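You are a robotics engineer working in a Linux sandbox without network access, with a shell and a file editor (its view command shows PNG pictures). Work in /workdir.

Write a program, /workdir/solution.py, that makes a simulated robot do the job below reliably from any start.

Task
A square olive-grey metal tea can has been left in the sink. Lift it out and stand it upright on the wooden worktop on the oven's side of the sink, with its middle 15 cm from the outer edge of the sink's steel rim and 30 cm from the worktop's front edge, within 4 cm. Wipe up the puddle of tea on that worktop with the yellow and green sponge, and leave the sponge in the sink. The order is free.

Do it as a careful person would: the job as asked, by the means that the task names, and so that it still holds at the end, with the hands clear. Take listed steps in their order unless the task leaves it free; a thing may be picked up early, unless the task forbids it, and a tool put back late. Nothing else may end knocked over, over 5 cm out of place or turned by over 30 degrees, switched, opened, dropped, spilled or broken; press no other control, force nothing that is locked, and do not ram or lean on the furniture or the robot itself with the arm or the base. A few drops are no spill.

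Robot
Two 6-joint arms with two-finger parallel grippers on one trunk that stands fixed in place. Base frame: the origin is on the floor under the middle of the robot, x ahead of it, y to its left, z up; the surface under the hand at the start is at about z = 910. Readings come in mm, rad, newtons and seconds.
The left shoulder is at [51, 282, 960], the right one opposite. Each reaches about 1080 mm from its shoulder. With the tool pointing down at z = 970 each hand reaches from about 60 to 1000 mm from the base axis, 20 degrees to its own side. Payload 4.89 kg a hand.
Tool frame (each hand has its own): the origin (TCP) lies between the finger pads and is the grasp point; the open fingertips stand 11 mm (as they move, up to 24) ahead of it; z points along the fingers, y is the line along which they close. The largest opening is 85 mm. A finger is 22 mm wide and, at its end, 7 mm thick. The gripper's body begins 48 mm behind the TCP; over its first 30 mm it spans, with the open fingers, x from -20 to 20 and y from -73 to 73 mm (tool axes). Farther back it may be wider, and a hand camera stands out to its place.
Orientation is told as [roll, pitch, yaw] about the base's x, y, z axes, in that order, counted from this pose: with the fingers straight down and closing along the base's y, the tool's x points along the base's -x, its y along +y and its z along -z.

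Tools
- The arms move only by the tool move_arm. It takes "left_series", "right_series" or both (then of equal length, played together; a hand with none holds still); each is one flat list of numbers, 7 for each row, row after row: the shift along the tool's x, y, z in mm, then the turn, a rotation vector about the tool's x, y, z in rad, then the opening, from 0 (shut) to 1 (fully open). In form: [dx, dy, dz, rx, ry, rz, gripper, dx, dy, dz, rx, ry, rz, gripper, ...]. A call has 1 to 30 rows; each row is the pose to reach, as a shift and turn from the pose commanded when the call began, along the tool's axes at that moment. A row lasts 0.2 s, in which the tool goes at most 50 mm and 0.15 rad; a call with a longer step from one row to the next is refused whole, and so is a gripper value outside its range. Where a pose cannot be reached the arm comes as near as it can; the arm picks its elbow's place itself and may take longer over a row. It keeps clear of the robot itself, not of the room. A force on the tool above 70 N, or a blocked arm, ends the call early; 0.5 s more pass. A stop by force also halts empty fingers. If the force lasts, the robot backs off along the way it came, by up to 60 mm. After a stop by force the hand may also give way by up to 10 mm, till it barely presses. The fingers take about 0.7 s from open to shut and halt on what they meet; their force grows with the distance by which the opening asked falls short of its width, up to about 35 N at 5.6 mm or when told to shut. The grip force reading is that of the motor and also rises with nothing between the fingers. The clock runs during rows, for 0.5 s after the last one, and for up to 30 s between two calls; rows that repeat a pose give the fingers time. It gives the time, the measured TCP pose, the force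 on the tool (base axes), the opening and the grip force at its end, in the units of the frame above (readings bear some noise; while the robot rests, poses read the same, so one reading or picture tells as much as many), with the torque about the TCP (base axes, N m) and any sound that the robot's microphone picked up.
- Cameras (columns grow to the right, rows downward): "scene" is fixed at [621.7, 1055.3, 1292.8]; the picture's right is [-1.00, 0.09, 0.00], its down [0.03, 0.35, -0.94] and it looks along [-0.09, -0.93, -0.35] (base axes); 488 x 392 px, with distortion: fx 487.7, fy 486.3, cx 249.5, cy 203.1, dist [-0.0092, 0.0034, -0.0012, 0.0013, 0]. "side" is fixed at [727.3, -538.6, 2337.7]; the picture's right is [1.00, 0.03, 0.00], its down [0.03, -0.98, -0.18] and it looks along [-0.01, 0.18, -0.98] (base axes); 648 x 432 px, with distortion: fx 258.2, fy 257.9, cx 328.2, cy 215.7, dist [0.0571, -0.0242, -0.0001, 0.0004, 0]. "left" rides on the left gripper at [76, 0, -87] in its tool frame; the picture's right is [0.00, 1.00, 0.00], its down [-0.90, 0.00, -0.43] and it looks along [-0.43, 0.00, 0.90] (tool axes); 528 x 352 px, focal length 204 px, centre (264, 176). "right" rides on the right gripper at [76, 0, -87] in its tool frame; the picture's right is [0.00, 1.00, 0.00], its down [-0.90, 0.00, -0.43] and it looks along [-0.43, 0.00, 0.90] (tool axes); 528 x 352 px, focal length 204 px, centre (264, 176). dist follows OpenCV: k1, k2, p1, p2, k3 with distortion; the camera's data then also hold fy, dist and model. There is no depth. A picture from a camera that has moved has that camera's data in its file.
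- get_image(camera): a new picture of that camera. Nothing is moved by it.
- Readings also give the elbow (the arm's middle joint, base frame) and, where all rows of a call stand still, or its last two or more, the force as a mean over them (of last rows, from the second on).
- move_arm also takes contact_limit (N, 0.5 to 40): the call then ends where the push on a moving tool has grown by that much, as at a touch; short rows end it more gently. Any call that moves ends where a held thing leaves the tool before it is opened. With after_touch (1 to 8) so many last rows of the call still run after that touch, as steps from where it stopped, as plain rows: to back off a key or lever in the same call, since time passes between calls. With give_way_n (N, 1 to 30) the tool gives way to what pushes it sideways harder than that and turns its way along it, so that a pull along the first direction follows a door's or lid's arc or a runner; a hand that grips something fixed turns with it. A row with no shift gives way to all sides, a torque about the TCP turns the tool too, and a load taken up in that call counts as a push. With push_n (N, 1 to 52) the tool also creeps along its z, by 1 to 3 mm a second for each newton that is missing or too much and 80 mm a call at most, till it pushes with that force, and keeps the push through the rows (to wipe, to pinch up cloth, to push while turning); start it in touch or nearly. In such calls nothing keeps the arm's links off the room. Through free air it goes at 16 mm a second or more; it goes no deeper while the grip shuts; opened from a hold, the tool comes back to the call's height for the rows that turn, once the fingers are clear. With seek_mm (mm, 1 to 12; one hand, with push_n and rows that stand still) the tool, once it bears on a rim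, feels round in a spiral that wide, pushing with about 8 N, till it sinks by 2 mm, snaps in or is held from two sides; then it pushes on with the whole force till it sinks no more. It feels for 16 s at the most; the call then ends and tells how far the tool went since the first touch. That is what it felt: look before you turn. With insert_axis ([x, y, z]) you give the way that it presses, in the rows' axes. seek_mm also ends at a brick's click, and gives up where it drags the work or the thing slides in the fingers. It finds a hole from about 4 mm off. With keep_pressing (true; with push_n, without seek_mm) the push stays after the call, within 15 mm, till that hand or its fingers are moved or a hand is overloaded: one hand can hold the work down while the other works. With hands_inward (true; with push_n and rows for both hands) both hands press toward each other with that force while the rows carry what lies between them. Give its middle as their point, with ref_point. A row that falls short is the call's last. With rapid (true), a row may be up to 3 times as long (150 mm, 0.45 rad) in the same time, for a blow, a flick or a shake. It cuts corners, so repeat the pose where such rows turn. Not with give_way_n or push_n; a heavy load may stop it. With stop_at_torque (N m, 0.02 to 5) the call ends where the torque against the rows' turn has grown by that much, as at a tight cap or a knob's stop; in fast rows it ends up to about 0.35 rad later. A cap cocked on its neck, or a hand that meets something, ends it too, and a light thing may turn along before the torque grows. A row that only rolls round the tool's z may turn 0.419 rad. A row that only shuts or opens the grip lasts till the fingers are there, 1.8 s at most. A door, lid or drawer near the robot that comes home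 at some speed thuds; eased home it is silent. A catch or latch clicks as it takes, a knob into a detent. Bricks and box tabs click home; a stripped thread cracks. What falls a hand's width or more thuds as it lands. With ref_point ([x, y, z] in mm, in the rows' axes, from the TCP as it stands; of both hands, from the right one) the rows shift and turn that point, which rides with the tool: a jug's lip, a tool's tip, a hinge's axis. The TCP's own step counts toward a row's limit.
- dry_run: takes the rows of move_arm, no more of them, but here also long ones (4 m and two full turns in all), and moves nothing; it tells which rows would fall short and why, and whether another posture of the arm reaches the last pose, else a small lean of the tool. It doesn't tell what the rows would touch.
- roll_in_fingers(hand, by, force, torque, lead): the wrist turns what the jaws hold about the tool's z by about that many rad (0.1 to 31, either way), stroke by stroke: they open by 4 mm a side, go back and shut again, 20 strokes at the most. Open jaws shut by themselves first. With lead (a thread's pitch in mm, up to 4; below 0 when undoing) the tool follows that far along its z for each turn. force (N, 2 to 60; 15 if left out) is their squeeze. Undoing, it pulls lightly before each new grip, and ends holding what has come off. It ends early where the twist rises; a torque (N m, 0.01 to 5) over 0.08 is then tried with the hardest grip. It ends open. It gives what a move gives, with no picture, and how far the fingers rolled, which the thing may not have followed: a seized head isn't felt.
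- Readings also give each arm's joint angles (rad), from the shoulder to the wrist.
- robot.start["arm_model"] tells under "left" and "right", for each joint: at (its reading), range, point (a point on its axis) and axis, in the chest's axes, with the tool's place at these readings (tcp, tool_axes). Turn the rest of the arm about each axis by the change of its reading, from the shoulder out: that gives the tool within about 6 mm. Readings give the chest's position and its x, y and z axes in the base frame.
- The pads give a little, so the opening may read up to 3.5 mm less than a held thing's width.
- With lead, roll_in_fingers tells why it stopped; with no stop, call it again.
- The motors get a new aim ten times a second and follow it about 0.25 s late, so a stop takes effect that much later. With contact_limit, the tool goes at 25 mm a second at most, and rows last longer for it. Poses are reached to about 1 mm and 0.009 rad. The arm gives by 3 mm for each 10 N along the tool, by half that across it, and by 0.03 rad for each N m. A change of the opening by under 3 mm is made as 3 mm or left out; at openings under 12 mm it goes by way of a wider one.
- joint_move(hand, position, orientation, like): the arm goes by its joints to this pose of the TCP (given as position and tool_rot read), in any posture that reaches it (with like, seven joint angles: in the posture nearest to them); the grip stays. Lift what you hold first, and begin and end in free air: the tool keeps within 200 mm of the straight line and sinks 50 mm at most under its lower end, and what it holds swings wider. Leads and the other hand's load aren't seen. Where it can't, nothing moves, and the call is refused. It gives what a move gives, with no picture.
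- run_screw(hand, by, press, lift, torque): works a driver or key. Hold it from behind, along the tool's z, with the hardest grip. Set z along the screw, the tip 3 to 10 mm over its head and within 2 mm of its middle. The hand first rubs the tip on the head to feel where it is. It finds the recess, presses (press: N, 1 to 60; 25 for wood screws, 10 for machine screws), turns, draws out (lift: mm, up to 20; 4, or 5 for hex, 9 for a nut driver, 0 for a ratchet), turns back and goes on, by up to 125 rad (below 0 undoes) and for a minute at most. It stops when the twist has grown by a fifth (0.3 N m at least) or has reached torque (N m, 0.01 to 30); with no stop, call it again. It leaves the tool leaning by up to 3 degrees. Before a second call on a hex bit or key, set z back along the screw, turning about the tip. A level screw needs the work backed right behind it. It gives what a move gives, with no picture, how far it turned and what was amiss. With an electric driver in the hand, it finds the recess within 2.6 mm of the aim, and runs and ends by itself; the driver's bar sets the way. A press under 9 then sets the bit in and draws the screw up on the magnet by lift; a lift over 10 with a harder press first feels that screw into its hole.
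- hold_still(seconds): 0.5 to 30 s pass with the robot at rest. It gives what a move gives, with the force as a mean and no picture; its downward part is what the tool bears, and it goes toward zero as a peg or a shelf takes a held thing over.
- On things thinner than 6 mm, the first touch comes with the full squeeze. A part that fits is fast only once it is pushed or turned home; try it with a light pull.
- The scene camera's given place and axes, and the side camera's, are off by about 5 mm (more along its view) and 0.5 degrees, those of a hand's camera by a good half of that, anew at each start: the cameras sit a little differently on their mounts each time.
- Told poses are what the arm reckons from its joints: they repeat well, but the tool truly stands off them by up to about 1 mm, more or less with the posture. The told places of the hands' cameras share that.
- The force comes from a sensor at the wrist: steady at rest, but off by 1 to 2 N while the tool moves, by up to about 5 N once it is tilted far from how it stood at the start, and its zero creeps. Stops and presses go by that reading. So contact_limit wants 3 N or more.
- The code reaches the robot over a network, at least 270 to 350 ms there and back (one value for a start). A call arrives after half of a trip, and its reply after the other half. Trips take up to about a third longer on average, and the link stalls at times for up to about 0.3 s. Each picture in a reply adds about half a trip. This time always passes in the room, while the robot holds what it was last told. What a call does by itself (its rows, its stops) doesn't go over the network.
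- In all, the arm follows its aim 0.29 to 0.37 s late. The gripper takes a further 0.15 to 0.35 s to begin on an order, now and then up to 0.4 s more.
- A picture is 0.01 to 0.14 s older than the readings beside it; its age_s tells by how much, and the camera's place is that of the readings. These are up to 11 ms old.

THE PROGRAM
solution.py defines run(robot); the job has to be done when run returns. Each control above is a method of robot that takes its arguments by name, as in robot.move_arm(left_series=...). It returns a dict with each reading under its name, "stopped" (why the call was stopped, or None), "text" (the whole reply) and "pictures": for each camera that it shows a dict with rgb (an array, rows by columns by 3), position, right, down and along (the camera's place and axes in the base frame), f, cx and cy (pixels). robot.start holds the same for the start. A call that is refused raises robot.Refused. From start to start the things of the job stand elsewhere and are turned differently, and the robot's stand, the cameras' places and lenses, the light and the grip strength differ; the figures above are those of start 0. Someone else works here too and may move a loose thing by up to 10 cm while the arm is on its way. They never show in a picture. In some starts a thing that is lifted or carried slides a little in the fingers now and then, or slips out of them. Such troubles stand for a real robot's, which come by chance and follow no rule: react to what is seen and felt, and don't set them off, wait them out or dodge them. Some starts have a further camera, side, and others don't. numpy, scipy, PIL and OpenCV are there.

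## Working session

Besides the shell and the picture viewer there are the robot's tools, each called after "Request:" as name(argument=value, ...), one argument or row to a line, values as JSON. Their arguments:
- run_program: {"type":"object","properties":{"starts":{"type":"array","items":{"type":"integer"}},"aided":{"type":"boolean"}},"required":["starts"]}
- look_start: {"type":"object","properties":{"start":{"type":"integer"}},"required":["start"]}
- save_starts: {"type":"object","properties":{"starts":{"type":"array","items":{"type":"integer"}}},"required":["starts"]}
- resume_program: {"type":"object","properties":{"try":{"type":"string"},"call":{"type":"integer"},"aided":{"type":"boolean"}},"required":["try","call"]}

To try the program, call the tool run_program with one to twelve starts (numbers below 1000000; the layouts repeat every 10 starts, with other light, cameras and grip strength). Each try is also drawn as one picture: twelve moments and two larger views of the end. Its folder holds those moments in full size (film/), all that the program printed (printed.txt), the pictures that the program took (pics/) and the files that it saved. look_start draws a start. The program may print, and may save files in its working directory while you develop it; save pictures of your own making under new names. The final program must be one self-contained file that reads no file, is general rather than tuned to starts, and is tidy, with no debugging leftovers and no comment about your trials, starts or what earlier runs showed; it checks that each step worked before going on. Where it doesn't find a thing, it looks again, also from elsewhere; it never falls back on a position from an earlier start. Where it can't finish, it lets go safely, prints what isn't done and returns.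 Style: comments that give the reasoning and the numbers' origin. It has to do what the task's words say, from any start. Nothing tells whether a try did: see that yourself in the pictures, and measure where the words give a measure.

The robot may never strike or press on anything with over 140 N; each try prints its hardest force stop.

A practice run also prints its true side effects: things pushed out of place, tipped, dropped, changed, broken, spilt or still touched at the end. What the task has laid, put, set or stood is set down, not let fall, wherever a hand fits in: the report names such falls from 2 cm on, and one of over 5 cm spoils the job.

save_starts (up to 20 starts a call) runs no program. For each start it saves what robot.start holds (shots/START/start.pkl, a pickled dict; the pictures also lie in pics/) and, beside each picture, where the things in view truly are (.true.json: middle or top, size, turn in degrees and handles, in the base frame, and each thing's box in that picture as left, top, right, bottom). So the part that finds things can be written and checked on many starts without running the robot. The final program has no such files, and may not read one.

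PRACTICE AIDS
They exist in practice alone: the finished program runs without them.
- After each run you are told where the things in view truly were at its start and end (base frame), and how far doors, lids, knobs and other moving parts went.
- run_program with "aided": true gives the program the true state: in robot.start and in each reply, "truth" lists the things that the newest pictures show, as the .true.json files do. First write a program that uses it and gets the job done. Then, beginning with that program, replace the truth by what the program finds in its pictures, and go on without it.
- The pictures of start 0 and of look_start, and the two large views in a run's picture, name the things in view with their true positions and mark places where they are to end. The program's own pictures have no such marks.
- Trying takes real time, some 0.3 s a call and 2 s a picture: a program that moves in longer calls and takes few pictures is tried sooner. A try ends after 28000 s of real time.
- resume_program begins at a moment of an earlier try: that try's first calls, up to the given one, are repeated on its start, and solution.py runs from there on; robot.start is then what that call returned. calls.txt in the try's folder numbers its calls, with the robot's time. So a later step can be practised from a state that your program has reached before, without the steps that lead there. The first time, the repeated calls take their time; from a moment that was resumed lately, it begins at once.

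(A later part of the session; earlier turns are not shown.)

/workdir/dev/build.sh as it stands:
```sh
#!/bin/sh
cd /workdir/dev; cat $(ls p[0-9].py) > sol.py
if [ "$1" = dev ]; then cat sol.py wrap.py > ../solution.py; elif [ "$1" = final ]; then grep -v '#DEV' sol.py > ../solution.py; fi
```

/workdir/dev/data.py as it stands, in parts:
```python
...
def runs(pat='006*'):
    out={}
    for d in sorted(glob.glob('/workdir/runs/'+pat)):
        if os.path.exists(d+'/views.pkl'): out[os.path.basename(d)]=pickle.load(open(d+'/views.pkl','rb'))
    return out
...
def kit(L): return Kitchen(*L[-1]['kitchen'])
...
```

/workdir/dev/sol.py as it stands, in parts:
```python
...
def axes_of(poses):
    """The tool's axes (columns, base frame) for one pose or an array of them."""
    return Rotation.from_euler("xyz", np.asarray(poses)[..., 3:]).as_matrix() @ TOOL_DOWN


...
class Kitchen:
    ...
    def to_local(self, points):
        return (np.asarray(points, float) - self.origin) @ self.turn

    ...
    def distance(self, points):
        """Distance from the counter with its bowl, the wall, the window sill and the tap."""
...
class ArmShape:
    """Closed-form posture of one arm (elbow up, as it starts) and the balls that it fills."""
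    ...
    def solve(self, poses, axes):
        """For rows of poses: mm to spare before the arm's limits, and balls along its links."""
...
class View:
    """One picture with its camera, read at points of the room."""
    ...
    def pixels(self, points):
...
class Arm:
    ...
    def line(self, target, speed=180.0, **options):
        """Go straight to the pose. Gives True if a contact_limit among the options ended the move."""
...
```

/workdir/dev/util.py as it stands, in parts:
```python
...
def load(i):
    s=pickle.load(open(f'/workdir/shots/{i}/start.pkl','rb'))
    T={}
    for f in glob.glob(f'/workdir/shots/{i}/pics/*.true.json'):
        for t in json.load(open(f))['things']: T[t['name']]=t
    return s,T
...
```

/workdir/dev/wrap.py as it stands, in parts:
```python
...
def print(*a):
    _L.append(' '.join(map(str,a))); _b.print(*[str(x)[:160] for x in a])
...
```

```bash
cd /workdir/dev && cat p5.py
```

```text
# --------------------------------------------------------------------------------------- the job

class Handling:
    """How one of the two things is found and held."""

    def __init__(self, name, find, symmetry, depth, squeeze, rolls, speed):
        self.name, self.find = name, find
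        self.symmetry = symmetry    # it looks the same after this turn
        self.depth = depth          # of the TCP under its top
        self.squeeze = squeeze      # the opening asked
        self.rolls = rolls          # sideways leans of the hand that it puts up with
        self.speed = speed          # of carrying, mm/s


# The pads lie along the can's top 35 mm and are told to shut, for the full force. The sponge is
# pinched from 60 to 44 mm across its middle; the fingertips then stay 8 mm above its underside.
THE_CAN = Handling("can", find_can, np.pi / 2, 22.0, 0.0, (0.0,), 120.0)
THE_SPONGE = Handling("sponge", find_sponge, np.pi, 3.0, 44.0, (0.0, -0.2, 0.2), 150.0)
YAWS = np.radians(np.arange(-270, 271, 15))     # of the hand, to choose from


def held_balls(box, grasp):
    """The thing's balls in tool axes. Taken with a sideways lean, it squares up between the pads."""
    balls, level = box.balls(), grasp * [1, 1, 1, 0, 1, 1]
    return np.c_[(balls[:, :3] - grasp[:3]) @ axes_of(level), balls[:, 3]]


class Job:
    def __init__(self, robot):
        self.robot = robot
        self.arms = {hand: Arm(robot, hand) for hand in HANDS}
        self.active = self.held = None                  # the arm at work and what it holds
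        self.kitchen = self.goal = self.tea = None
        self.seen = {THE_CAN: None, THE_SPONGE: None}   # where each was last seen or is expected
        self.sure = set()       # those that have been seen since they were last touched
        self.fallen = set()     # those that slipped: wherever they landed, they are set down anew
        self.wipes = 0

    # ---- looking

    def things(self, but=None):
        """Balls of the can and the sponge, unless in the hand."""
        return np.concatenate([NOTHING] + [box.balls() for kind, box in self.seen.items()
                                           if box is not None and kind not in (but, self.held)])

    def use(self, arm):
        """Make this the arm at work, with the other one out of its way."""
        if arm is not self.active:
            for other in self.arms.values():
                if other is not arm:
                    other.park(self.things())
            self.active = arm
        return arm

    def look(self, spots):
        """Views of spots, each a point in the kitchen's frame, a distance and a heading."""
        middle = self.kitchen.to_base(np.mean([point for point, _, _ in spots], axis=0))
        for arm in sorted(self.arms.values(), key=lambda arm: np.linalg.norm((arm.shape.base - middle)[:2])):
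            self.use(arm)
            views = [arm.look_at(self.kitchen.to_base(point), distance, yaw, self.things())
                     for point, distance, yaw in spots]
            if any(views):
                return [view for view in views if view]
        raise Trouble("neither hand can get a view")

    def look_into_sink(self, again=False):
        # From two sides, so that the fingers or the rim hide no corner in both views.
        return self.look([((0, 60, 790), 370, 0.8), ((0, -60, 790), 370, -0.8)] if again else
                         [((0, -100, 790), 360, 0.0), ((0, 100, 790), 360, 0.0)])

    def look_over_worktop(self, again=False):
        # Turned to the right, the camera doesn't see the window mirrored in the worktop.
        return self.look([((70, -720, WORKTOP_Z), 420, 0.0), ((-190, -580, WORKTOP_Z), 420, -0.4),
                          ((70, -430, WORKTOP_Z), 420, -1.0)] if again else
                         [((-125, -430, WORKTOP_Z), 380, 0.0), ((-80, -740, WORKTOP_Z), 400, -0.7)])

    def sight(self, kind, views, within=np.inf):
        """Note where the views show the thing, within this distance of where it was. False if they don't."""
        spots = self.kitchen.surfaces(8)
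        if self.seen[kind] is not None:
            spots = spots[np.linalg.norm((spots - self.seen[kind].centre)[:, :2], axis=1) < within]
        box = kind.find(views, self.kitchen, spots)
        if box is None:
            self.sure.discard(kind)
            return False
        self.seen[kind] = box
        self.sure.add(kind)
        return True

    def locate(self, kind):
        """Look for the thing where it should be, then everywhere, then everywhere from other sides."""
        if self.seen[kind] is not None:
            point = self.kitchen.to_local(self.seen[kind].centre)
            if self.sight(kind, self.look([(point, 370, 0.5), (point, 370, -0.5)]), 200):
                return
        for again in (False, True):
            if self.sight(kind, self.look_into_sink(again) + self.look_over_worktop(again)):
                return
        raise Trouble(f"the {kind.name} is nowhere to be seen")

    def look_for_tea(self, views):
        for view, (kind, box) in itertools.product(views, self.seen.items()):
            if box is not None and kind is not self.held and not box.in_sink():
                view.hide(box.balls()[:, :3], 30)
        self.tea.update(views)

    def settle_kitchen(self, views, near=None):
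        self.kitchen = find_sink(views, near)
        if self.kitchen is None:
            raise Trouble("the sink isn't to be seen")
        for arm in self.arms.values():
            arm.kitchen = self.kitchen

    def survey(self):
        """Find the sink, the worktop's edge, the two things and the tea."""
        pictures = self.robot.start["pictures"]
        if self.active is not None:     # a second attempt: from higher up and with every camera
            for arm in self.arms.values():
                arm.line(shifted(arm.pose, [0, 0, np.clip(1300 - arm.pose[2], 0, 60)]))
            pictures = {name: self.robot.get_image(camera=name)["pictures"][name] for name in pictures}
        views = [arm.view(pictures[hand]) for hand, arm in self.arms.items()]
        self.settle_kitchen(views + [View(picture) for name, picture in pictures.items() if name == "scene"])
        # The hands' own cameras are nearer and their places better known, so they have the last word.
        sink = self.look_into_sink()
        self.settle_kitchen(views + sink, self.kitchen)
        self.sight(THE_CAN, sink)
        self.tea, top = Tea(self.kitchen), []
        for again in (False, True):
            top += self.look_over_worktop(again)
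            front = find_front_edge(views + top, self.kitchen)
            self.sight(THE_SPONGE, top)
            self.look_for_tea(top)
            if front is not None and THE_SPONGE in self.sure and self.tea.wet.any():
                break
        if front is None:
            raise Trouble("the worktop's front edge isn't to be seen")
        self.goal = self.kitchen.to_base([front + GOAL_FROM_FRONT, -RIM_SIDE - GOAL_FROM_RIM, WORKTOP_Z])

    # ---- planning

    def resting_merits(self, arm, kind, points, yaws, grasp, load):
        """Poses in which a load that was taken with this grasp rests on the points, and their merits.

        The merit is the room to spare, up to 30 mm, less a little for turning and for standing
        close to the other thing; -inf where it is too tight.
        """
        things = self.things(but=kind)
        poses = np.c_[points + [0, 0, 2 * self.seen[kind].half[2] - kind.depth],
                      np.tile([0, grasp[4]], (len(points), 1)), yaws]
        # Down there the fingertips are meant to be near the surface: only the rest needs room.
        room = np.minimum.reduce([arm.room(shifted(poses, [0, 0, 22]), things, NOTHING),
                                  arm.room(shifted(poses, [0, 0, LIFT]), things, load),
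                                  arm.room(backed_off(poses, HOVER), things, NOTHING)])
        merits = np.minimum(room, 30) - 2 * np.abs(yaws - grasp[5])
        if len(things):
            merits -= 0.05 * np.maximum(200 - cdist(poses[:, :2], things[:, :2]).min(1), 0)
        return poses, np.where(room > 8, merits, -np.inf)

    def set_down_pose(self, arm, kind, spots, grasp, load):
        """The merit and the pose of the best way to set the load down on one of the spots."""
        poses, merits = self.resting_merits(arm, kind, np.repeat(spots, len(YAWS), 0),
                                            np.tile(YAWS, len(spots)), grasp, load)
        return merits.max(), poses[np.argmax(merits)]

    def wiping_path(self, arm, grasp, load):
        """The merit and the corners of the best path to and fro over the tea."""
        turns = turn_z(YAWS)
        tea = self.tea.points() @ turns
        # The sponge goes broadside: its ends stand 35 mm beyond the tea, and each stroke begins
        # and ends with all of it past the tea.
        low, high = tea.min(1) + [10, -40, 0], tea.max(1) + [-10, 40, 0]
        corners = np.where(grid((0, 1), (0, 1), (0,))[:, None], high, low)
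        poses, merits = self.resting_merits(arm, THE_SPONGE, np.einsum("nij,cnj->cni", turns, corners).reshape(-1, 3),
                                            np.tile(YAWS, 4), grasp, load)
        merits = merits.reshape(4, -1).min(0)
        best = np.argmax(merits)
        first, last = poses.reshape(2, 2, -1, 6)[:, :, best]
        # Strokes are half the sponge's length apart at most, so each spot is passed twice.
        strokes = np.linspace(first, last, int(abs(high[best, 0] - low[best, 0]) / SPONGE[0]) + 2)
        return merits[best], np.concatenate([stroke[::(-1) ** k] for k, stroke in enumerate(strokes)])

    def grasps(self, arm, kind):
        """The grasps for which the arm has room, with their merits: leaning counts against them."""
        box, things = self.seen[kind], self.things(but=kind)
        yaws = wrapped(box.yaw, kind.symmetry) + np.arange(-2 * np.pi, 2.1 * np.pi, kind.symmetry)
        angles = grid(kind.rolls, np.radians(np.arange(-40, 41, 10)), yaws)
        poses = np.c_[np.tile(box.centre + [0, 0, box.half[2] - kind.depth], (len(angles), 1)), angles]
        room = np.minimum.reduce([arm.room(stage, things, NOTHING) for stage in (
            shifted(poses, [0, 0, 22 if kind is THE_SPONGE else 0]), backed_off(poses, HOVER),
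            shifted(poses, [0, 0, LIFT]))])
        merits = (np.minimum(room, 30) - 20 * np.abs(angles[:, 1]) - 60 * np.abs(angles[:, 0])
                  - 2 * np.abs(angles[:, 2] - arm.shape.heading(box.centre)))
        return poses[room > 4], merits[room > 4]

    def final_spots(self, kind):
        if kind is THE_CAN:
            return self.goal[None]
        return self.kitchen.to_base(grid(np.arange(-120, 121, 30), np.arange(-160, 161, 40), [FLOOR_Z]))

    def passing_spots(self):
        """Spots of the worktop, well within the reach of both arms, where one hands over to the other."""
        spots = self.kitchen.to_base(grid(np.arange(-220, 101, 40), np.arange(-500, -339, 40), [WORKTOP_Z]))
        farthest = cdist(spots[:, :2], [arm.shape.base[:2] for arm in self.arms.values()]).max(1)
        return spots[np.argsort(farthest)[:12]]

    def plan(self, kind):
        """The arm and grasp that get the thing farthest, whether it wipes, and where it sets it down."""
        wet = kind is THE_SPONGE and self.wiping_needed()
        ways = [(wet, self.final_spots(kind)), (wet, self.passing_spots()), (False, self.passing_spots())]
        for wipes, spots in ways if wet else ways[:2]:
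            options = []
            for arm in self.arms.values():
                onward = {}
                for grasp, merit in zip(*self.grasps(arm, kind)):
                    if grasp[4] not in onward:      # with any yaw it sits the same in the hand
                        load = held_balls(self.seen[kind], grasp)
                        onward[grasp[4]] = (self.set_down_pose(arm, kind, spots, grasp, load)[0]
                                            + (self.wiping_path(arm, grasp, load)[0] if wipes else 0))
                    # Staying with the arm at work saves a change of arms.
                    options.append((merit + onward[grasp[4]] + 5 * (arm is self.active), arm, grasp))
            for merit, arm, grasp in sorted(options, key=lambda option: -option[0])[:8]:
                if merit > -np.inf and arm.route(arm.pose, backed_off(grasp, HOVER), self.things()) is not None:
                    return arm, grasp, wipes, spots
        self.sure.discard(kind)
        raise Trouble(f"neither hand can get at the {kind.name}")

    # ---- handling

    def approach(self, kind):
        """Bring a hand over the thing and look again, until it is where it was expected. Gives the plan."""
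        for _ in range(4):
            arm, grasp, wipes, spots = self.plan(kind)
            self.use(arm).travel(backed_off(grasp, HOVER), self.things())
            expected = self.seen[kind]
            if not self.sight(kind, [arm.view()], 150):
                raise Trouble(f"the {kind.name} isn't where it was")
            box = self.seen[kind]
            change = np.r_[box.centre - expected.centre, 0, 0, wrapped(box.yaw - expected.yaw, kind.symmetry)]
            if pose_distance(change, 0) < 9:
                return arm, grasp + change, wipes, spots
            print(f"The {kind.name} is {np.linalg.norm(change[:3]):.0f} mm from where it was expected.")
        raise Trouble(f"the {kind.name} seems to be elsewhere at each look")

    def pick(self, arm, kind, grasp):
        self.sure.discard(kind)
        # The fingers pass the can by 3.5 mm on each side. If one lands on it, try just beside.
        for aside in (0, 3, -3):
            aim = shifted(grasp, aside * axes_of(grasp)[:, 1])
            arm.line(backed_off(aim, HOVER - 15), 60)
            if not arm.line(aim, 25, contact_limit=6):
                break
        else:
            raise Trouble(f"a finger met the {kind.name}")
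        arm.grip(kind.squeeze)
        if not arm.holds():
            self.seen[kind] = None
            raise Trouble(f"the {kind.name} isn't between the fingers")
        self.held, arm.load = kind, held_balls(self.seen[kind], grasp)
        arm.line(shifted(aim, [0, 0, LIFT]), 60)

    def put(self, arm, spots):
        kind = self.held
        merit, pose = self.set_down_pose(arm, kind, spots, arm.pose, arm.load)
        if merit == -np.inf:
            raise Trouble(f"no room to set the {kind.name} down")
        arm.travel(shifted(pose, [0, 0, LIFT]), self.things(), kind.speed)
        arm.touch_down(pose[2])
        self.fallen.discard(kind)
        self.release(arm)
        self.sight(kind, [arm.view()], 100)

    def release(self, arm):
        """Open the hand; what it held is expected on the surface below."""
        kind, self.held = self.held, None
        half = self.seen[kind].half
        floor = FLOOR_Z if self.kitchen.inside_bowl(self.kitchen.to_local(arm.pose[:3])) > 0 else WORKTOP_Z
        self.seen[kind] = Box([*arm.pose[:2], floor + half[2]], arm.pose[5], half)
        arm.let_go()

    def wiping_needed(self):
        return self.tea.wet.any() and self.wipes < 6      # what outlasts six wipes is a stain

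    def wipe(self, arm):
        """Wipe and look, until the worktop is dry."""
        for _ in range(3):
            if not self.wiping_needed():
                return
            merit, path = self.wiping_path(arm, arm.pose, arm.load)
            if merit == -np.inf:
                raise Trouble("the sponge doesn't reach the tea")
            arm.travel(shifted(path[0], [0, 0, LIFT]), self.things(), THE_SPONGE.speed)
            arm.touch_down(path[0, 2])
            path[:, 2] = arm.pose[2] - 2        # the sponge gives 1 mm a newton: about 5 N in all
            for corner in path:
                arm.line(corner, 70)
            arm.line(shifted(arm.pose, [0, 0, LIFT]), 80)
            self.wipes += 1
            # Past the sponge on the side away from the window, whose glare would hide the tea.
            view = arm.look_at(self.tea.points().mean(0), 250, -0.5, self.things(), across=-0.75)
            self.look_for_tea([view or arm.view()])

    def in_place(self, kind):
        if kind not in self.sure or kind in self.fallen:
            return False
        box = self.seen[kind]
        # Half of the task's 40 mm is left for the errors of seeing.
        return box.in_sink() if kind is THE_SPONGE else np.linalg.norm((box.centre - self.goal)[:2]) < 20

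    def bring(self, kind):
        """Take the thing to its place, the sponge by way of the tea; from hand to hand if need be."""
        for _ in range(4):
            if kind not in self.sure:
                self.locate(kind)
            if self.in_place(kind) and not (kind is THE_SPONGE and self.wiping_needed()):
                return
            arm, grasp, wipes, spots = self.approach(kind)
            self.pick(arm, kind, grasp)
            if wipes:
                self.wipe(arm)
            self.put(arm, spots)
        raise Trouble(f"the {kind.name} isn't in its place yet")

    def inspect(self):
        """A last look at everything, with empty hands."""
        views = self.look_into_sink()
        views += self.look_over_worktop()
        for kind in self.seen:
            if not self.sight(kind, views, 150):
                self.locate(kind)
        self.look_for_tea(views)

    # ---- keeping on

    def recover(self):
        """Leave the hand at work empty and in free air, setting down what it still holds."""
        arm = self.active
        if self.held is not None and arm.holds():
            self.put(arm, np.r_[self.passing_spots(), self.final_spots(THE_SPONGE)])
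        elif self.held is not None:
            self.fallen.add(self.held)
            self.release(arm)
        elif arm is not None and self.kitchen is not None:
            arm.let_go()

    def insist(self, step, *arguments):
        """Do a step, and after trouble again, five times at the most."""
        troubled = False
        for _ in range(5):
            try:
                if troubled or self.held is not None:
                    self.recover()
                return step(*arguments)
            except (Trouble, self.robot.Refused) as trouble:
                print(f"Trouble: {trouble}")
                troubled = True

    def withdraw(self):
        if self.active is not None and self.kitchen is not None:
            self.active.park(self.things())

    def undone(self):
        if self.goal is None:
            return ["anything, since the sink and the worktop weren't found"]
        return [text for text, done in (
            ("wiping up the tea", self.tea.reach is not None and not self.tea.wet.any()),
            ("leaving the sponge in the sink", self.in_place(THE_SPONGE)),
            ("standing the can in its place", self.in_place(THE_CAN))) if not done]

    def work(self):
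        self.insist(self.survey)
        for _ in range(3):
            if self.goal is None or not self.undone():
                break
            self.insist(self.bring, THE_SPONGE)
            self.insist(self.bring, THE_CAN)
            self.insist(self.inspect)
        self.insist(self.withdraw)
        print("Not done: " + "; ".join(self.undone()) + "." if self.undone() else "The job is done.")


def run(robot):
    Job(robot).work()
```

```bash
cd /workdir/dev && cat wrap.py data.py fake.py sheet.py t_tea.py; ls /workdir /workdir/runs; grep -n -B6 -A6 -i "blocked" /workdir/runs/007_start65/log.txt | cut -c1-260
```

```text
# ---- development wrapper (logging only)
import pickle as _pk, time as _time, traceback as _tb, builtins as _b
_LOG=[]; _T={}; _L=[]
def print(*a):
    _L.append(' '.join(map(str,a))); _b.print(*[str(x)[:160] for x in a])
class _Spy:
    def __init__(s,r):
        s.r=r; s.start=r.start; s.Refused=r.Refused; s.note(r.start); s.n=0; s.t=0
    def note(s,rep):
        for t in rep.get('truth',[]): _T[t['name']]=t
    def __getattr__(s,name):
        f=getattr(s.r,name)
        def call(**kw):
            rep=f(**kw); s.note(rep); s.n+=1
            if name in('move_arm','hold_still'):
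                h=s.h='left' if 'left_series' in kw else 'right' if 'right_series' in kw else s.h
                s.t=rep['clock']
                _L.append(f"  #{s.n} t{rep['clock']} {h} {len(kw.get(h+'_series',[]))//7}r {rep[h+'_position']} {rep[h+'_tool_rot']} F {rep[h+'_ft_force']} w {rep[h+'_width']} {rep[h+'_grasp_force']} {(rep['stopped'] or '')[:110]} {[l for l in rep['text'].splitlines() if 'sound' in l or 'heard' in l] or ''}")
            else: _L.append(f"  #{s.n} {name} {kw}")
            return rep
        return call
_view=Arm.view
def _v(self,picture=None):
    picture=picture or self.robot.get_image(camera=self.hand)["pictures"][self.hand]
    _LOG.append(dict(n=self.robot.n,pic=picture,hand=self.hand,told=self.told.copy(),width=self.reading('width'),mount=self.mount,load=self.load,truth=dict(_T),kitchen=None if self.kitchen is None else (*self.kitchen.origin[:2],self.kitchen.yaw)))
    return _view(self,picture)
Arm.view=_v
_sight=Job.sight
def _s(self,kind,views,*a):
    best_box.q=0; r=_sight(self,kind,views,*a); b=self.seen[kind]
    _L.append(f"SIGHT {kind.name} q{best_box.q:.2f} {(b.centre.round(1).tolist(),round(float(np.degrees(b.yaw)))) if r else None} view {len(_LOG)-1}"); return r
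Job.sight=_s
_upd=Tea.update
def _u(self,views):
    _upd(self,views); _L.append(f"TEA {self.wet.sum()} {self.points().mean(0).round() if self.wet.any() else ''} view {len(_LOG)-1}")
Tea.update=_u
def run(robot):
    spy=_Spy(robot); job=Job(spy)
    try: job.work()
    except Exception: _b.print(_tb.format_exc())
    finally:
        _b.print('calls',spy.n,'t',spy.t,'cpu',round(_time.process_time()),'wipes',job.wipes,'goal',None if job.goal is None else job.goal.round(),'sinkq',round(find_sink.q,2))
        _pk.dump(_LOG,open('views.pkl','wb')); open('log.txt','w').write('\n'.join(_L))
import pickle,glob,numpy as np,re,importlib,os
os.system('/workdir/dev/build.sh')
import sol
from sol import *
def runs(pat='006*'):
    out={}
    for d in sorted(glob.glob('/workdir/runs/'+pat)):
        if os.path.exists(d+'/views.pkl'): out[os.path.basename(d)]=pickle.load(open(d+'/views.pkl','rb'))
    return out
def mkview(e):
    v=View(e['pic'],e['told'],e['width'],e['mount'])
    v.hide(e['load'][:, :3] @ axes_of(e['told']).T + e["told"][:3], 35)
    return v
def kit(L): return Kitchen(*L[-1]['kitchen'])
def sponge_truth(t):
    C=np.array(t['corners']); e=max([C[1]-C[0],C[2]-C[1]],key=lambda v:np.hypot(*v[:2]))
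    return Box(t['centre'],np.arctan2(e[1],e[0]),SPONGE)
def can_truth(t): return Box(t['centre'],np.radians(t['yaw']),CAN)
"""A kinematic stand-in for the robot, to try the logic and planning offline."""
from util import *
import sol,time,sys,copy,io,contextlib
from sol import *
class Refused(Exception): pass
class Fake:
    Refused=Refused
    def __init__(s,start,K,can,sponge,rng,move=False,slip=0):
        s.start=start; s.K=K; s.box={'can':can,'sponge':sponge}; s.rng=rng; s.move=move; s.slip=slip
        s.pose={h:np.r_[start[h+'_position'],start[h+'_tool_rot']] for h in HANDS}; s.w={h:85.3 for h in HANDS}
        s.held=None; s.t=0; s.n=0; s.worst=99; s.wiped=False; s.log=[]
    def reply(s,stopped=None):
        r={'stopped':stopped}
        for h in HANDS:
            r[h+'_position']=s.pose[h][:3].copy(); r[h+'_tool_rot']=s.pose[h][3:].copy(); r[h+'_width']=s.w[h]
            r[h+'_grasp_force']=7 if s.held and s.held[0]==h else 1
        return r
    def hold_still(s,seconds): return s.reply()
    def floor(s,p): return 740 if s.K.inside_bowl(s.K.to_local(p))>0 else 910
    def move_arm(s,contact_limit=None,**kw):
        (k,rows),=kw.items(); h=k.split('_')[0]; rows=np.reshape(rows,(-1,7)); s.n+=1; s.t+=0.2*len(rows)+1
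        st=np.diff(np.r_[np.zeros((1,6)),rows[:,:6]],axis=0)
        assert len(rows)<=30 and np.linalg.norm(st[:,:3],axis=1).max()<=50 and np.linalg.norm(st[:,3:],axis=1).max()<=.15
        p0=s.pose[h].copy(); A=axes_of(p0)
        for r in rows:
            R=A@Rotation.from_rotvec(r[3:6]).as_matrix()
            p=s.pose[h]=np.r_[p0[:3]+A@r[:3],Rotation.from_matrix(R@TOOL_DOWN).as_euler('xyz')]
            if s.move and not s.held and np.linalg.norm(p[:3]-s.box['can'].centre)<150:
                s.move=False; b=s.box['can']
                for _ in range(100):
                    a=s.rng.uniform(0,7); c=b.centre+s.rng.uniform(50,100)*np.array([np.cos(a),np.sin(a),0])
                    if fits(s.K,c,b.yaw) and np.linalg.norm((c-s.box['sponge'].centre)[:2])>110: b.centre=c; break
            if s.held and s.held[0]==h:
                _,n,off,Rb=s.held; b=s.box[n]; b.centre=p[:3]+R@off; M=R@Rb; b.yaw=np.arctan2(M[1,0],M[0,0])
                low=b.centre[2]-b.half[2]-s.floor(b.centre)
                if n=='sponge' and low<1 and np.linalg.norm(s.K.to_local(b.centre)[:2]-s.teaxy)<70: s.wiped=True
                if contact_limit and low<=0: return s.reply('as much as was asked')
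                if s.slip and low>20 and s.rng.random()<.02 and abs(s.K.inside_bowl(s.K.to_local(b.centre)))>70:
                    s.slip-=1; b.centre[2]-=low; s.held=None; s.w[h]=20 if n=='can' else 44; return s.reply('left the tool')
        w=rows[-1,6]*85
        if w>80:
            s.w[h]=85.3
            if s.held and s.held[0]==h:
                b=s.box[s.held[1]]; low=b.centre[2]-b.half[2]-s.floor(b.centre); assert low<5,'dropped'; b.centre[2]-=low; s.held=None
        elif not s.held and s.w[h]>80:
            s.w[h]=w
            for n,b in s.box.items():
                if np.linalg.norm(b.centre-p[:3])<35:
                    s.held=(h,n,R.T@(b.centre-p[:3]),axes_of(p*[1,1,1,0,1,1]).T@turn_z(b.yaw)); s.w[h]=77.6 if n=='can' else 45; s.log.append(f'{n}:{h[0]}{np.degrees(p[4]):.0f}')
        return s.reply()
def fits(K,c,yaw,gap=3):
    C=grid((-39,39),(-39,39),[0])@turn_z(yaw).T+[c[0],c[1],740]; l=K.to_local(C)
    return (np.abs(l[:,:2])<BOTTOM-gap).all()
def play(start,K,can,sponge,seed,teaxy=(-170,-590),**kw):
    F=Fake(start,K,can,sponge,np.random.default_rng(seed),**kw); F.teaxy=np.array(teaxy)
    sol.mount_error=lambda *a:np.zeros(3)
    sol.Arm.view=lambda self,p=None:'v'
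    sol.View=lambda *a:'v'
    sol.find_sink=lambda *a:K
    sol.find_front_edge=lambda *a:-313
    def finder(n):
        def f(v,k,spots):
            b=F.box[n]
            if np.linalg.norm((spots-b.centre)[:,:2],axis=1).min()<20: return Box(b.centre+np.r_[F.rng.normal(0,1.5,2),0],b.yaw,b.half)
        return f
    THE_CAN.find=finder('can'); THE_SPONGE.find=finder('sponge')
    def tea(self,views):
        l=K.to_local(self.tea.grid); self.tea.wet=(np.abs(l[...,:2]-teaxy)<[35,45]).all(-1)&(not F.wiped); self.tea.reach=1
    sol.Job.look_for_tea=tea
    out=io.StringIO(); t=time.time()
    with contextlib.redirect_stdout(out): sol.run(F)
    return f'{F.n} calls {F.t:.0f}s cpu {time.time()-t:.0f} {F.log} '+out.getvalue().replace('\n',' | ')
def layout(i):
    s,T=load(i); K=Kitchen(*T['sink bowl inside']['top'][:2],0)
    t=T['olive tea tin']; can=Box(t['centre'],np.radians(t['yaw']),CAN)
    t=T['sponge']; C=np.array(t['corners']); e=max([C[1]-C[0],C[2]-C[1]],key=lambda v:np.hypot(*v[:2]))
    return s,K,can,Box(t['centre'],np.arctan2(e[1],e[0]),SPONGE)
if __name__=='__main__':
    a,b=int(sys.argv[2]),int(sys.argv[3])
    for i in range(a,b):
        s,K,can,sp=layout(i%10)
        if sys.argv[1]=='plain': print(i,play(s,K,can,sp,i),flush=True)
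        if sys.argv[1]=='trouble': print(i,play(s,K,can,sp,i,move=True,slip=2),flush=True)
        if sys.argv[1]=='random':
            rng=np.random.default_rng(i); K=Kitchen(rng.uniform(630,750),rng.choice([-300,250,300,350,400,450]),0)
            while True:
                c=K.to_base([rng.uniform(-130,130),rng.uniform(-175,175),787.5]); yaw=rng.uniform(0,7)
                if fits(K,c,yaw): break
            while True:
                p=K.to_base([rng.uniform(-250,130),rng.uniform(-860,-340),926])
                if np.hypot(p[0]-51,p[1]+282)<1020: break
            print(i,K.origin[:2].round(),K.to_local(c)[:2].round(),round(np.degrees(yaw)%90),K.to_local(p)[:2].round(),play(s,K,Box(c,yaw,CAN),Box(p,rng.uniform(0,7),SPONGE),i)[:330],flush=True)
import sys,glob,cv2,numpy as np,os
def sheet(files,out,cols=4,w=480,h=320):
    t=[]
    for f in files:
        im=cv2.resize(cv2.imread(f),(w,h),interpolation=cv2.INTER_AREA); cv2.putText(im,'/'.join(f.split('/')[-3::2])[4:-4],(3,14),0,.5,(0,255,255),1); t.append(im)
    while len(t)%cols: t.append(np.zeros_like(t[0]))
    cv2.imwrite(out,np.vstack([np.hstack(t[k:k+cols]) for k in range(0,len(t),cols)]))
if __name__=='__main__':
    d=glob.glob(f'/workdir/runs/{sys.argv[1]}*')[0]
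    pat=sys.argv[2] if len(sys.argv)>2 else '*'
    fs=sorted(f for p in pat.split(',') for f in glob.glob(d+f'/pics/{p}.png'))
    a,b=(int(sys.argv[3]),int(sys.argv[4])) if len(sys.argv)>4 else (0,9999)
    fs=[f for f in fs if a<=int(os.path.basename(f).split('_')[0])<=b]
    print(len(fs)); sheet(fs[:24],'/workdir/dev/c.png')
from data import *
import sys
R=runs(sys.argv[3] if len(sys.argv)>3 else '006*')
idx=[int(a) for a in sys.argv[1].split(',')]
tiles=[]
for name,L in R.items():
    K=kit(L)
    for k in idx:
        e=L[k]; v=mkview(e)
        xs=np.arange(-300,-40,1.25); ys=np.arange(-715,-455,1.25)
        P=K.to_base(grid(xs,ys,[910])).reshape(len(xs),-1,3); px=v.pixels(P)
        rgb=v.read(v.rgb,px); free=v.read(v.free,px)>.99
        if sys.argv[2]=='rgb': im=rgb.astype(np.uint8)
        else:
            l=v.read(v.log,px); f=cv2.GaussianBlur(l[...,2]-l[...,1],(0,0),1.5); f-=np.median(f[free]) if free.any() else 0
            im=np.repeat(np.clip(128+f*500,0,255)[...,None],3,2).astype(np.uint8)
        im[~free]//=3
        im=np.ascontiguousarray(im); cv2.putText(im,f'{name[9:]}:{k}',(2,12),0,.45,(255,255,0),1)
        tiles.append(im)
cols=8
while len(tiles)%cols: tiles.append(0*tiles[0])
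cv2.imwrite('c.png',np.vstack([np.hstack(tiles[k:k+cols]) for k in range(0,len(tiles),cols)])[...,::-1])
/workdir:
dev
pics
runs
shots
solution.py
start0

/workdir/runs:
002_start8
003_start0
006_start1
006_start10
006_start11
006_start16
006_start19
006_start2
006_start4
006_start5
006_start6
006_start7
006_start8
006_start9
007_start60
007_start61
007_start62
007_start63
007_start64
007_start65
007_start66
007_start67
007_start68
007_start69
32-  #28 t77.7 left 4r [599.1, -184.5, 980.0] [0.0, -0.347, -1.044] F [0.3, 1.2, -1.0] w 46.1 6.0  
33-  #29 t80.6 left 9r [565.3, -44.5, 1008.0] [0.0, -0.347, -0.496] F [0.4, 0.0, -0.3] w 46.1 5.5  
34-  #30 get_image {'camera': 'left'}
35-TEA 0  view 7
36-  #31 t84.9 left 11r [629.4, 217.9, 967.9] [0.003, -0.347, -0.525] F [0.1, 0.4, -0.4] w 46.1 5.7  
37-  #32 t88.3 left 12r [693.3, 480.6, 808.2] [0.003, -0.347, -0.525] F [0.3, 0.4, 0.0] w 45.4 5.5  
38:  #33 t92.5 left 14r [698.1, 483.2, 787.7] [0.017, -0.356, -0.529] F [0.5, 0.5, -0.6] w 46.1 6.1 stopped in row 13 (left hand): the arm was blocked (forearm on something outside); the commanded pose is now t 
39:Trouble: stopped in row 13 (left hand): the arm was blocked (forearm on something outside); the commanded pose is now the measured one
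40-  #34 t95.9 left 9r [627.5, 343.0, 967.1] [0.009, -0.356, -0.525] F [0.4, 0.8, -0.5] w 46.1 5.9  
41-  #35 t99.5 left 13r [473.9, 19.8, 978.5] [-0.002, -0.354, -0.527] F [0.6, 0.9, -0.3] w 45.4 5.3  
42-  #36 t102.8 left 14r [474.7, 20.0, 944.4] [-0.002, -0.354, -0.529] F [0.1, 0.8, 0.9] w 46.1 6.4 stopped in row 12 (left hand): the force on the tool changed by as much as was asked; the commanded pose now l 
43-  #37 t104.5 left 1r [474.7, 20.3, 943.5] [-0.002, -0.354, -0.529] F [-0.1, 0.8, 0.0] w 85.1 0.0  
44-  #38 t106.8 left 6r [454.7, 30.8, 1004.6] [-0.002, -0.355, -0.527] F [0.3, 0.6, -0.1] w 85.1 0.1  
45-  #39 get_image {'camera': 'left'}
```

```bash
cd /workdir/dev && ls /workdir/runs/007_start65; sed -n 30,36p /workdir/runs/007_start65/calls.txt | cut -c1-400; cat > t_blk.py <<'E'
from data import *
L=runs('007_start65')['007_start65']; K=kit(L); print(K.origin,K.yaw)
st=pickle.load(open('/workdir/shots/5/start.pkl','rb'))
print(st['arm_model']['left'])
sh=ArmShape(st,'left')
for p in ([693.3,480.6,808.2,0.003,-0.347,-0.525],[698.1,483.2,787.7,0.017,-0.356,-0.529],[693.3,480.6,790,0.003,-0.347,-0.525],[693.3,480.6,795,0.003,-0.347,-0.525],[693.3,480.6,769,0.003,-0.347,-0.525]):
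    P=np.array([p]); spare,c,r=sh.solve(P,axes_of(P))
    g=K.distance(c)[0]-r
    print(p,spare.round()); print(g.round()); 
print(K.to_local(c[0]).round())
E
python t_blk.py
```

```text
calls.txt
film
film.png
log.txt
pics
printed.txt
solution.py
views.pkl
30 80.9 s get_image
31 84.9 s move_arm
32 88.3 s move_arm
33 92.5 s move_arm
34 95.9 s move_arm
35 99.5 s move_arm
36 102.8 s move_arm
[692.5 401.    0. ] 0.005
{'at': [0.04154, 0.11746, 0.0, 1.48562, 1.60239, 1.57045, 0.04067], 'range': [[-2.96706, 2.96706], [-1.65806, 1.95477], [0.0, 0.0], [0.03491, 2.86234], [-1.15192, 4.76475], [-2.96706, 2.96706], [-3.05433, 3.05433]], 'point': [[60.0, 420.0, 0.0], [54.3, 282.1, 0.0], [54.3, 282.1, 0.0], [109.5, 410.9, 422.1], [500.9, 394.7, 409.4], [495.7, 267.8, 409.4], [595.5, 263.6, 309.3]], 'axis': [[0.0, 0.0, -1.0], [0.0415, 0.9991, 0.0], [0.0, 0.0, 0.0], [0.0415, 0.9991, 0.0], [-0.0415, -0.9991, 0.0], [0.9991, -0.0415, -0.0008], [0.0008, 0.0003, 1.0]], 'slides': [False, False, False, False, False, False, False], 'tcp': [595.4, 263.6, 167.3], 'tool_axes': [[-1.0, 0.0008, 0.0008], [0.0008, 1.0, -0.0003], [-0.0008, -0.0003, -1.0]]}
[693.3, 480.6, 808.2, 0.003, -0.347, -0.525] [417.]
[123.  91.  64.  63.  59.  58.  58.  58.  58.  96. 135. 174. 213. 252.
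 291. 331. 373. 353. 295. 241. 195. 161. 147. 154.]
[698.1, 483.2, 787.7, 0.017, -0.356, -0.529] [418.]
[107.  74.  42.  42.  37.  35.  35.  35.  35.  75. 115. 156. 196. 236.
 276. 317. 359. 342. 284. 231. 186. 155. 143. 154.]
[693.3, 480.6, 790, 0.003, -0.347, -0.525] [417.]
[110.  76.  46.  46.  41.  39.  39.  39.  39.  80. 120. 160. 200. 240.
 280. 320. 363. 345. 287. 234. 189. 157. 144. 154.]
[693.3, 480.6, 795, 0.003, -0.347, -0.525] [417.]
[114.  80.  51.  50.  46.  44.  44.  44.  44.  84. 124. 164. 203. 243.
 283. 323. 366. 347. 289. 236. 190. 158. 145. 154.]
[693.3, 480.6, 769, 0.003, -0.347, -0.525] [417.]
[ 96.  60.  26.  27.  21.  18.  18.  18.  18.  60. 101. 142. 184. 225.
 266. 308. 351. 334. 277. 225. 181. 151. 141. 154.]
[[ -70.  121.  997.]
 [-115.  101.  986.]
 [-160.   82.  975.]
 [-152.   63.  975.]
 [-169.  102.  975.]
 [-185.  140.  975.]
 [-202.  178.  975.]
 [-219.  217.  975.]
 [-213.  204.  975.]
 [-237.  194. 1017.]
 [-262.  184. 1058.]
 [-286.  173. 1099.]
 [-310.  163. 1141.]
 [-334.  152. 1182.]
 [-358.  142. 1223.]
 [-382.  131. 1265.]
 [-406.  121. 1306.]
 [-353.   -2. 1306.]
 [-391.  -19. 1248.]
 [-428.  -35. 1191.]
 [-466.  -51. 1133.]
 [-504.  -68. 1075.]
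 [-541.  -84. 1018.]
 [-579. -101.  960.]]
```

```bash
cd /workdir && cat > solution.py <<'E'
def run(robot):
    s=robot.start
    for k in s:
        if k.startswith('left'): print(k,s[k])
    print(s['text'][:900])
    for c in ('scene','side','left','right'):
        try: robot.get_image(camera=c)
        except Exception as e: print(c,e)
E
```

```text
(no output)
```

Request:
resume_program(
  try="007_start65",
  call=33,
)

```text
start 65: the program ran to its end; ended at 95 s after 4 calls; force stops 0; side effects: sponge is still touched; picture: runs/008_start65/film.png
truly, at the start (base frame, mm): olive tea tin middle [612.0, 251.0, 787.0], turned 105.0 degrees; right kitchen unit worktop top [688.0, -497.0, 910.0], turned -90.0 degrees; sponge middle [800.0, -153.0, 926.0]; sink bowl inside top [693.0, 400.0, 740.0], turned -90.0 degrees; tap spout middle [850.0, 400.0, 1182.0], turned to 0.0 degrees (shut 0.0, open 60.0); tap lever middle [928.0, 340.0, 982.0], turned to -0.0 degrees (shut 0.0, open 40.0); oven mode dial middle [365.0, -95.0, 806.0], turned to 0.0 degrees (shut 0.0, open 270.0)
truly, at the end (base frame, mm): olive tea tin middle [612.0, 251.0, 787.0], turned 105.0 degrees; right kitchen unit worktop top [688.0, -497.0, 910.0], turned -90.0 degrees; sponge middle [703.0, 481.0, 768.0]; sink bowl inside top [693.0, 400.0, 740.0], turned -90.0 degrees; plug middle [922.0, 590.0, 926.0], turned -90.0 degrees; tap lever middle [928.0, 340.0, 982.0], turned to -0.0 degrees (shut 0.0, open 40.0); bar of soap middle [560.0, 810.0, 925.0], turned 100.0 degrees; oven temperature dial middle [365.0, -435.0, 806.0], turned to 0.0 degrees (shut 0.0, open 260.0); tea towel middle [550.0, -632.0, 913.0], its own corners [[717.0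, -746.0, 911.0], [715.0, -741.0, 913.0], [708.0, -742.0, 914.0], [704.0, -742.0, 916.0]], 26% lying open; tap spout middle [850.0, 400.0, 1182.0], turned to 0.0 degrees (shut 0.0, open 60.0)
truly, parts that move: tap spout turns from 0 (shut) to 60 (open) degrees: 0 at the start, 0 to 0 on the way, 0 at the end; tap lever turns from 0 (shut) to 40 (open) degrees: -0 at the start, -0 to -0 on the way, -0 at the end; oven mode dial turns from 0 (shut) to 270 (open) degrees: 0 at the start, 0 to 0 on the way, 0 at the end; oven temperature dial turns from 0 (shut) to 260 (open) degrees: 0 at the start, 0 to 0 on the way, 0 at the end; oven door turns from 0 (shut) to 88 (open) degrees: -0 at the start, -0 to -0 on the way, -0 at the end
left_position [698.2, 483.3, 787.7]
left_tool_rot [0.017, -0.356, -0.529]
left_ft_force [0.5, 0.5, -0.6]
left_ft_torque [-0.09, 0.06, -0.05]
left_width 46.1
left_grasp_force 5.8
left_joint angles [-0.415, 0.588, 0.0, 1.948, 2.765, 1.295, -0.909]
left_elbow [278.0, 509.0, 1314.1]
left joints allow a turn about the tool's z of [2.094, -3.84]
clock: 92.5
left_position: [698.2, 483.3, 787.7]
left_tool_rot: [0.017, -0.356, -0.529]
left_ft_force: [0.5, 0.5, -0.6]
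left_ft_torque: [-0.09, 0.06, -0.05]
left_width: 46.1
left_grasp_force: 5.8
left_joint angles: [-0.415, 0.588, 0.0, 1.948, 2.765, 1.295, -0.909]
left_elbow: [278.0, 509.0, 1314.1]
right_position: [300.3, -479.8, 1200.2]
right_tool_rot: [-0.003, 0.002, 0.0]
right_ft_force: [0.0, 0.2, 0.9]
right_ft_torque: [-0.02, 0.01, 0.02]
right_width: 85.1
right_grasp_force: 0.0
right_joint angles: [-0.81, -0.648, 0.0, 1.843, 1.199, 1.576, -0.81]
right_elbow: [-110.9, -229.8, 1299.1]
left joints allow a turn about the tool's z of: [2.094, -3.84]
the left forearm leant on something, up to 104 N
chest position: [-0.1, -0.1, 960.0]
chest axes: [[1.0, 0.0, 0.0001], [0.0, 1.0, 0.0], [-0.0001, 0.0, 1.0]]
hardest press of base, trunk or arm so far: 103 N
stops so far: 1
stopped in row 13 (le
```

```bash
cd /workdir/dev && ls ../runs/008_start65/pics; python - <<'E'
import cv2,glob,numpy as np
fs=sorted(glob.glob('/workdir/runs/008_start65/pics/*.png'))
t=[cv2.resize(cv2.imread(f),(976,784),interpolation=cv2.INTER_CUBIC) for f in fs if 'scene' in f or 'right' in f][-2:]
cv2.imwrite('c.png',np.hstack(t))
E
```

```text
048_scene.json
048_scene.png
049_side.json
049_side.png
050_left.json
050_left.png
051_right.json
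051_right.png
```

View /workdir/dev/c.png

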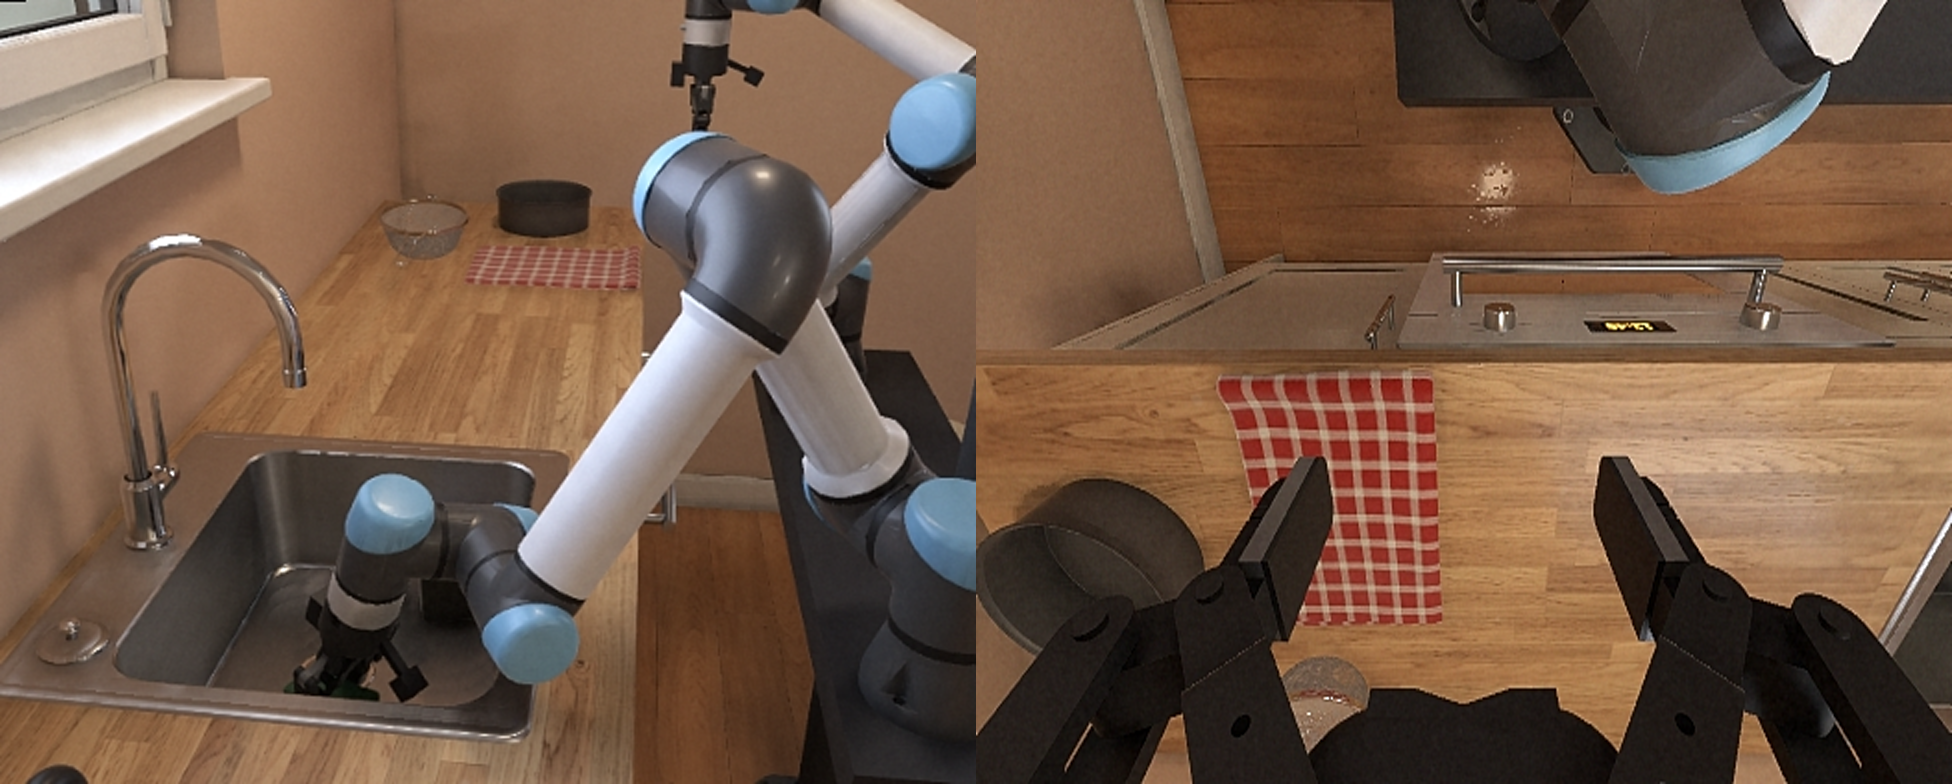

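```bash
cd /workdir/dev && cat > t_blk2.py <<'E'
from data import *
import json
L=runs('007_start65')['007_start65']; K=kit(L)
st=pickle.load(open('/workdir/shots/5/start.pkl','rb'))
sh=ArmShape(st,'left')
P=np.array([[698.1,483.2,787.7,0.017,-0.356,-0.529]]); spare,c,r=sh.solve(P,axes_of(P)); c=c[0]
print(c[:9].round())
out=[]
for n,box in (('048_scene',(150,200,330,392)),('049_side',(200,0,380,130))):
    j=json.load(open(f'/workdir/runs/008_start65/pics/{n}.json')); im=cv2.imread(f'/workdir/runs/008_start65/pics/{n}.png')
    j['rgb']=im[...,::-1]; v=View(j); s=5
    big=cv2.resize(im,None,fx=s,fy=s,interpolation=cv2.INTER_CUBIC)
    def pt(p): return tuple(((v.pixels(np.array(p,float))+.5)*s).astype(int).tolist())
    for k in range(12):
        cv2.circle(big,pt(c[k]),4,(0,0,255),-1)
    for k in (7,8):
        cv2.line(big,pt(c[k]),pt([*c[k,:2],912]),(0,255,255),1); cv2.circle(big,pt([*c[k,:2],912]),4,(0,255,0),-1)
    x0,y0,x1,y1=[b*s for b in box]; out.append(cv2.resize(big[y0:y1,x0:x1],(900,int(900*(y1-y0)/(x1-x0)))))
h=max(o.shape[0] for o in out); cv2.imwrite('c.png',np.hstack([np.pad(o,((0,h-o.shape[0]),(0,0),(0,0))) for o in out]))
E
python t_blk2.py
```

```text
[[ 623.  522. 1014.]
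 [ 579.  503. 1003.]
 [ 534.  483.  992.]
 [ 542.  464.  992.]
 [ 525.  503.  992.]
 [ 508.  541.  992.]
 [ 492.  579.  992.]
 [ 475.  618.  992.]
 [ 480.  605.  992.]]
```

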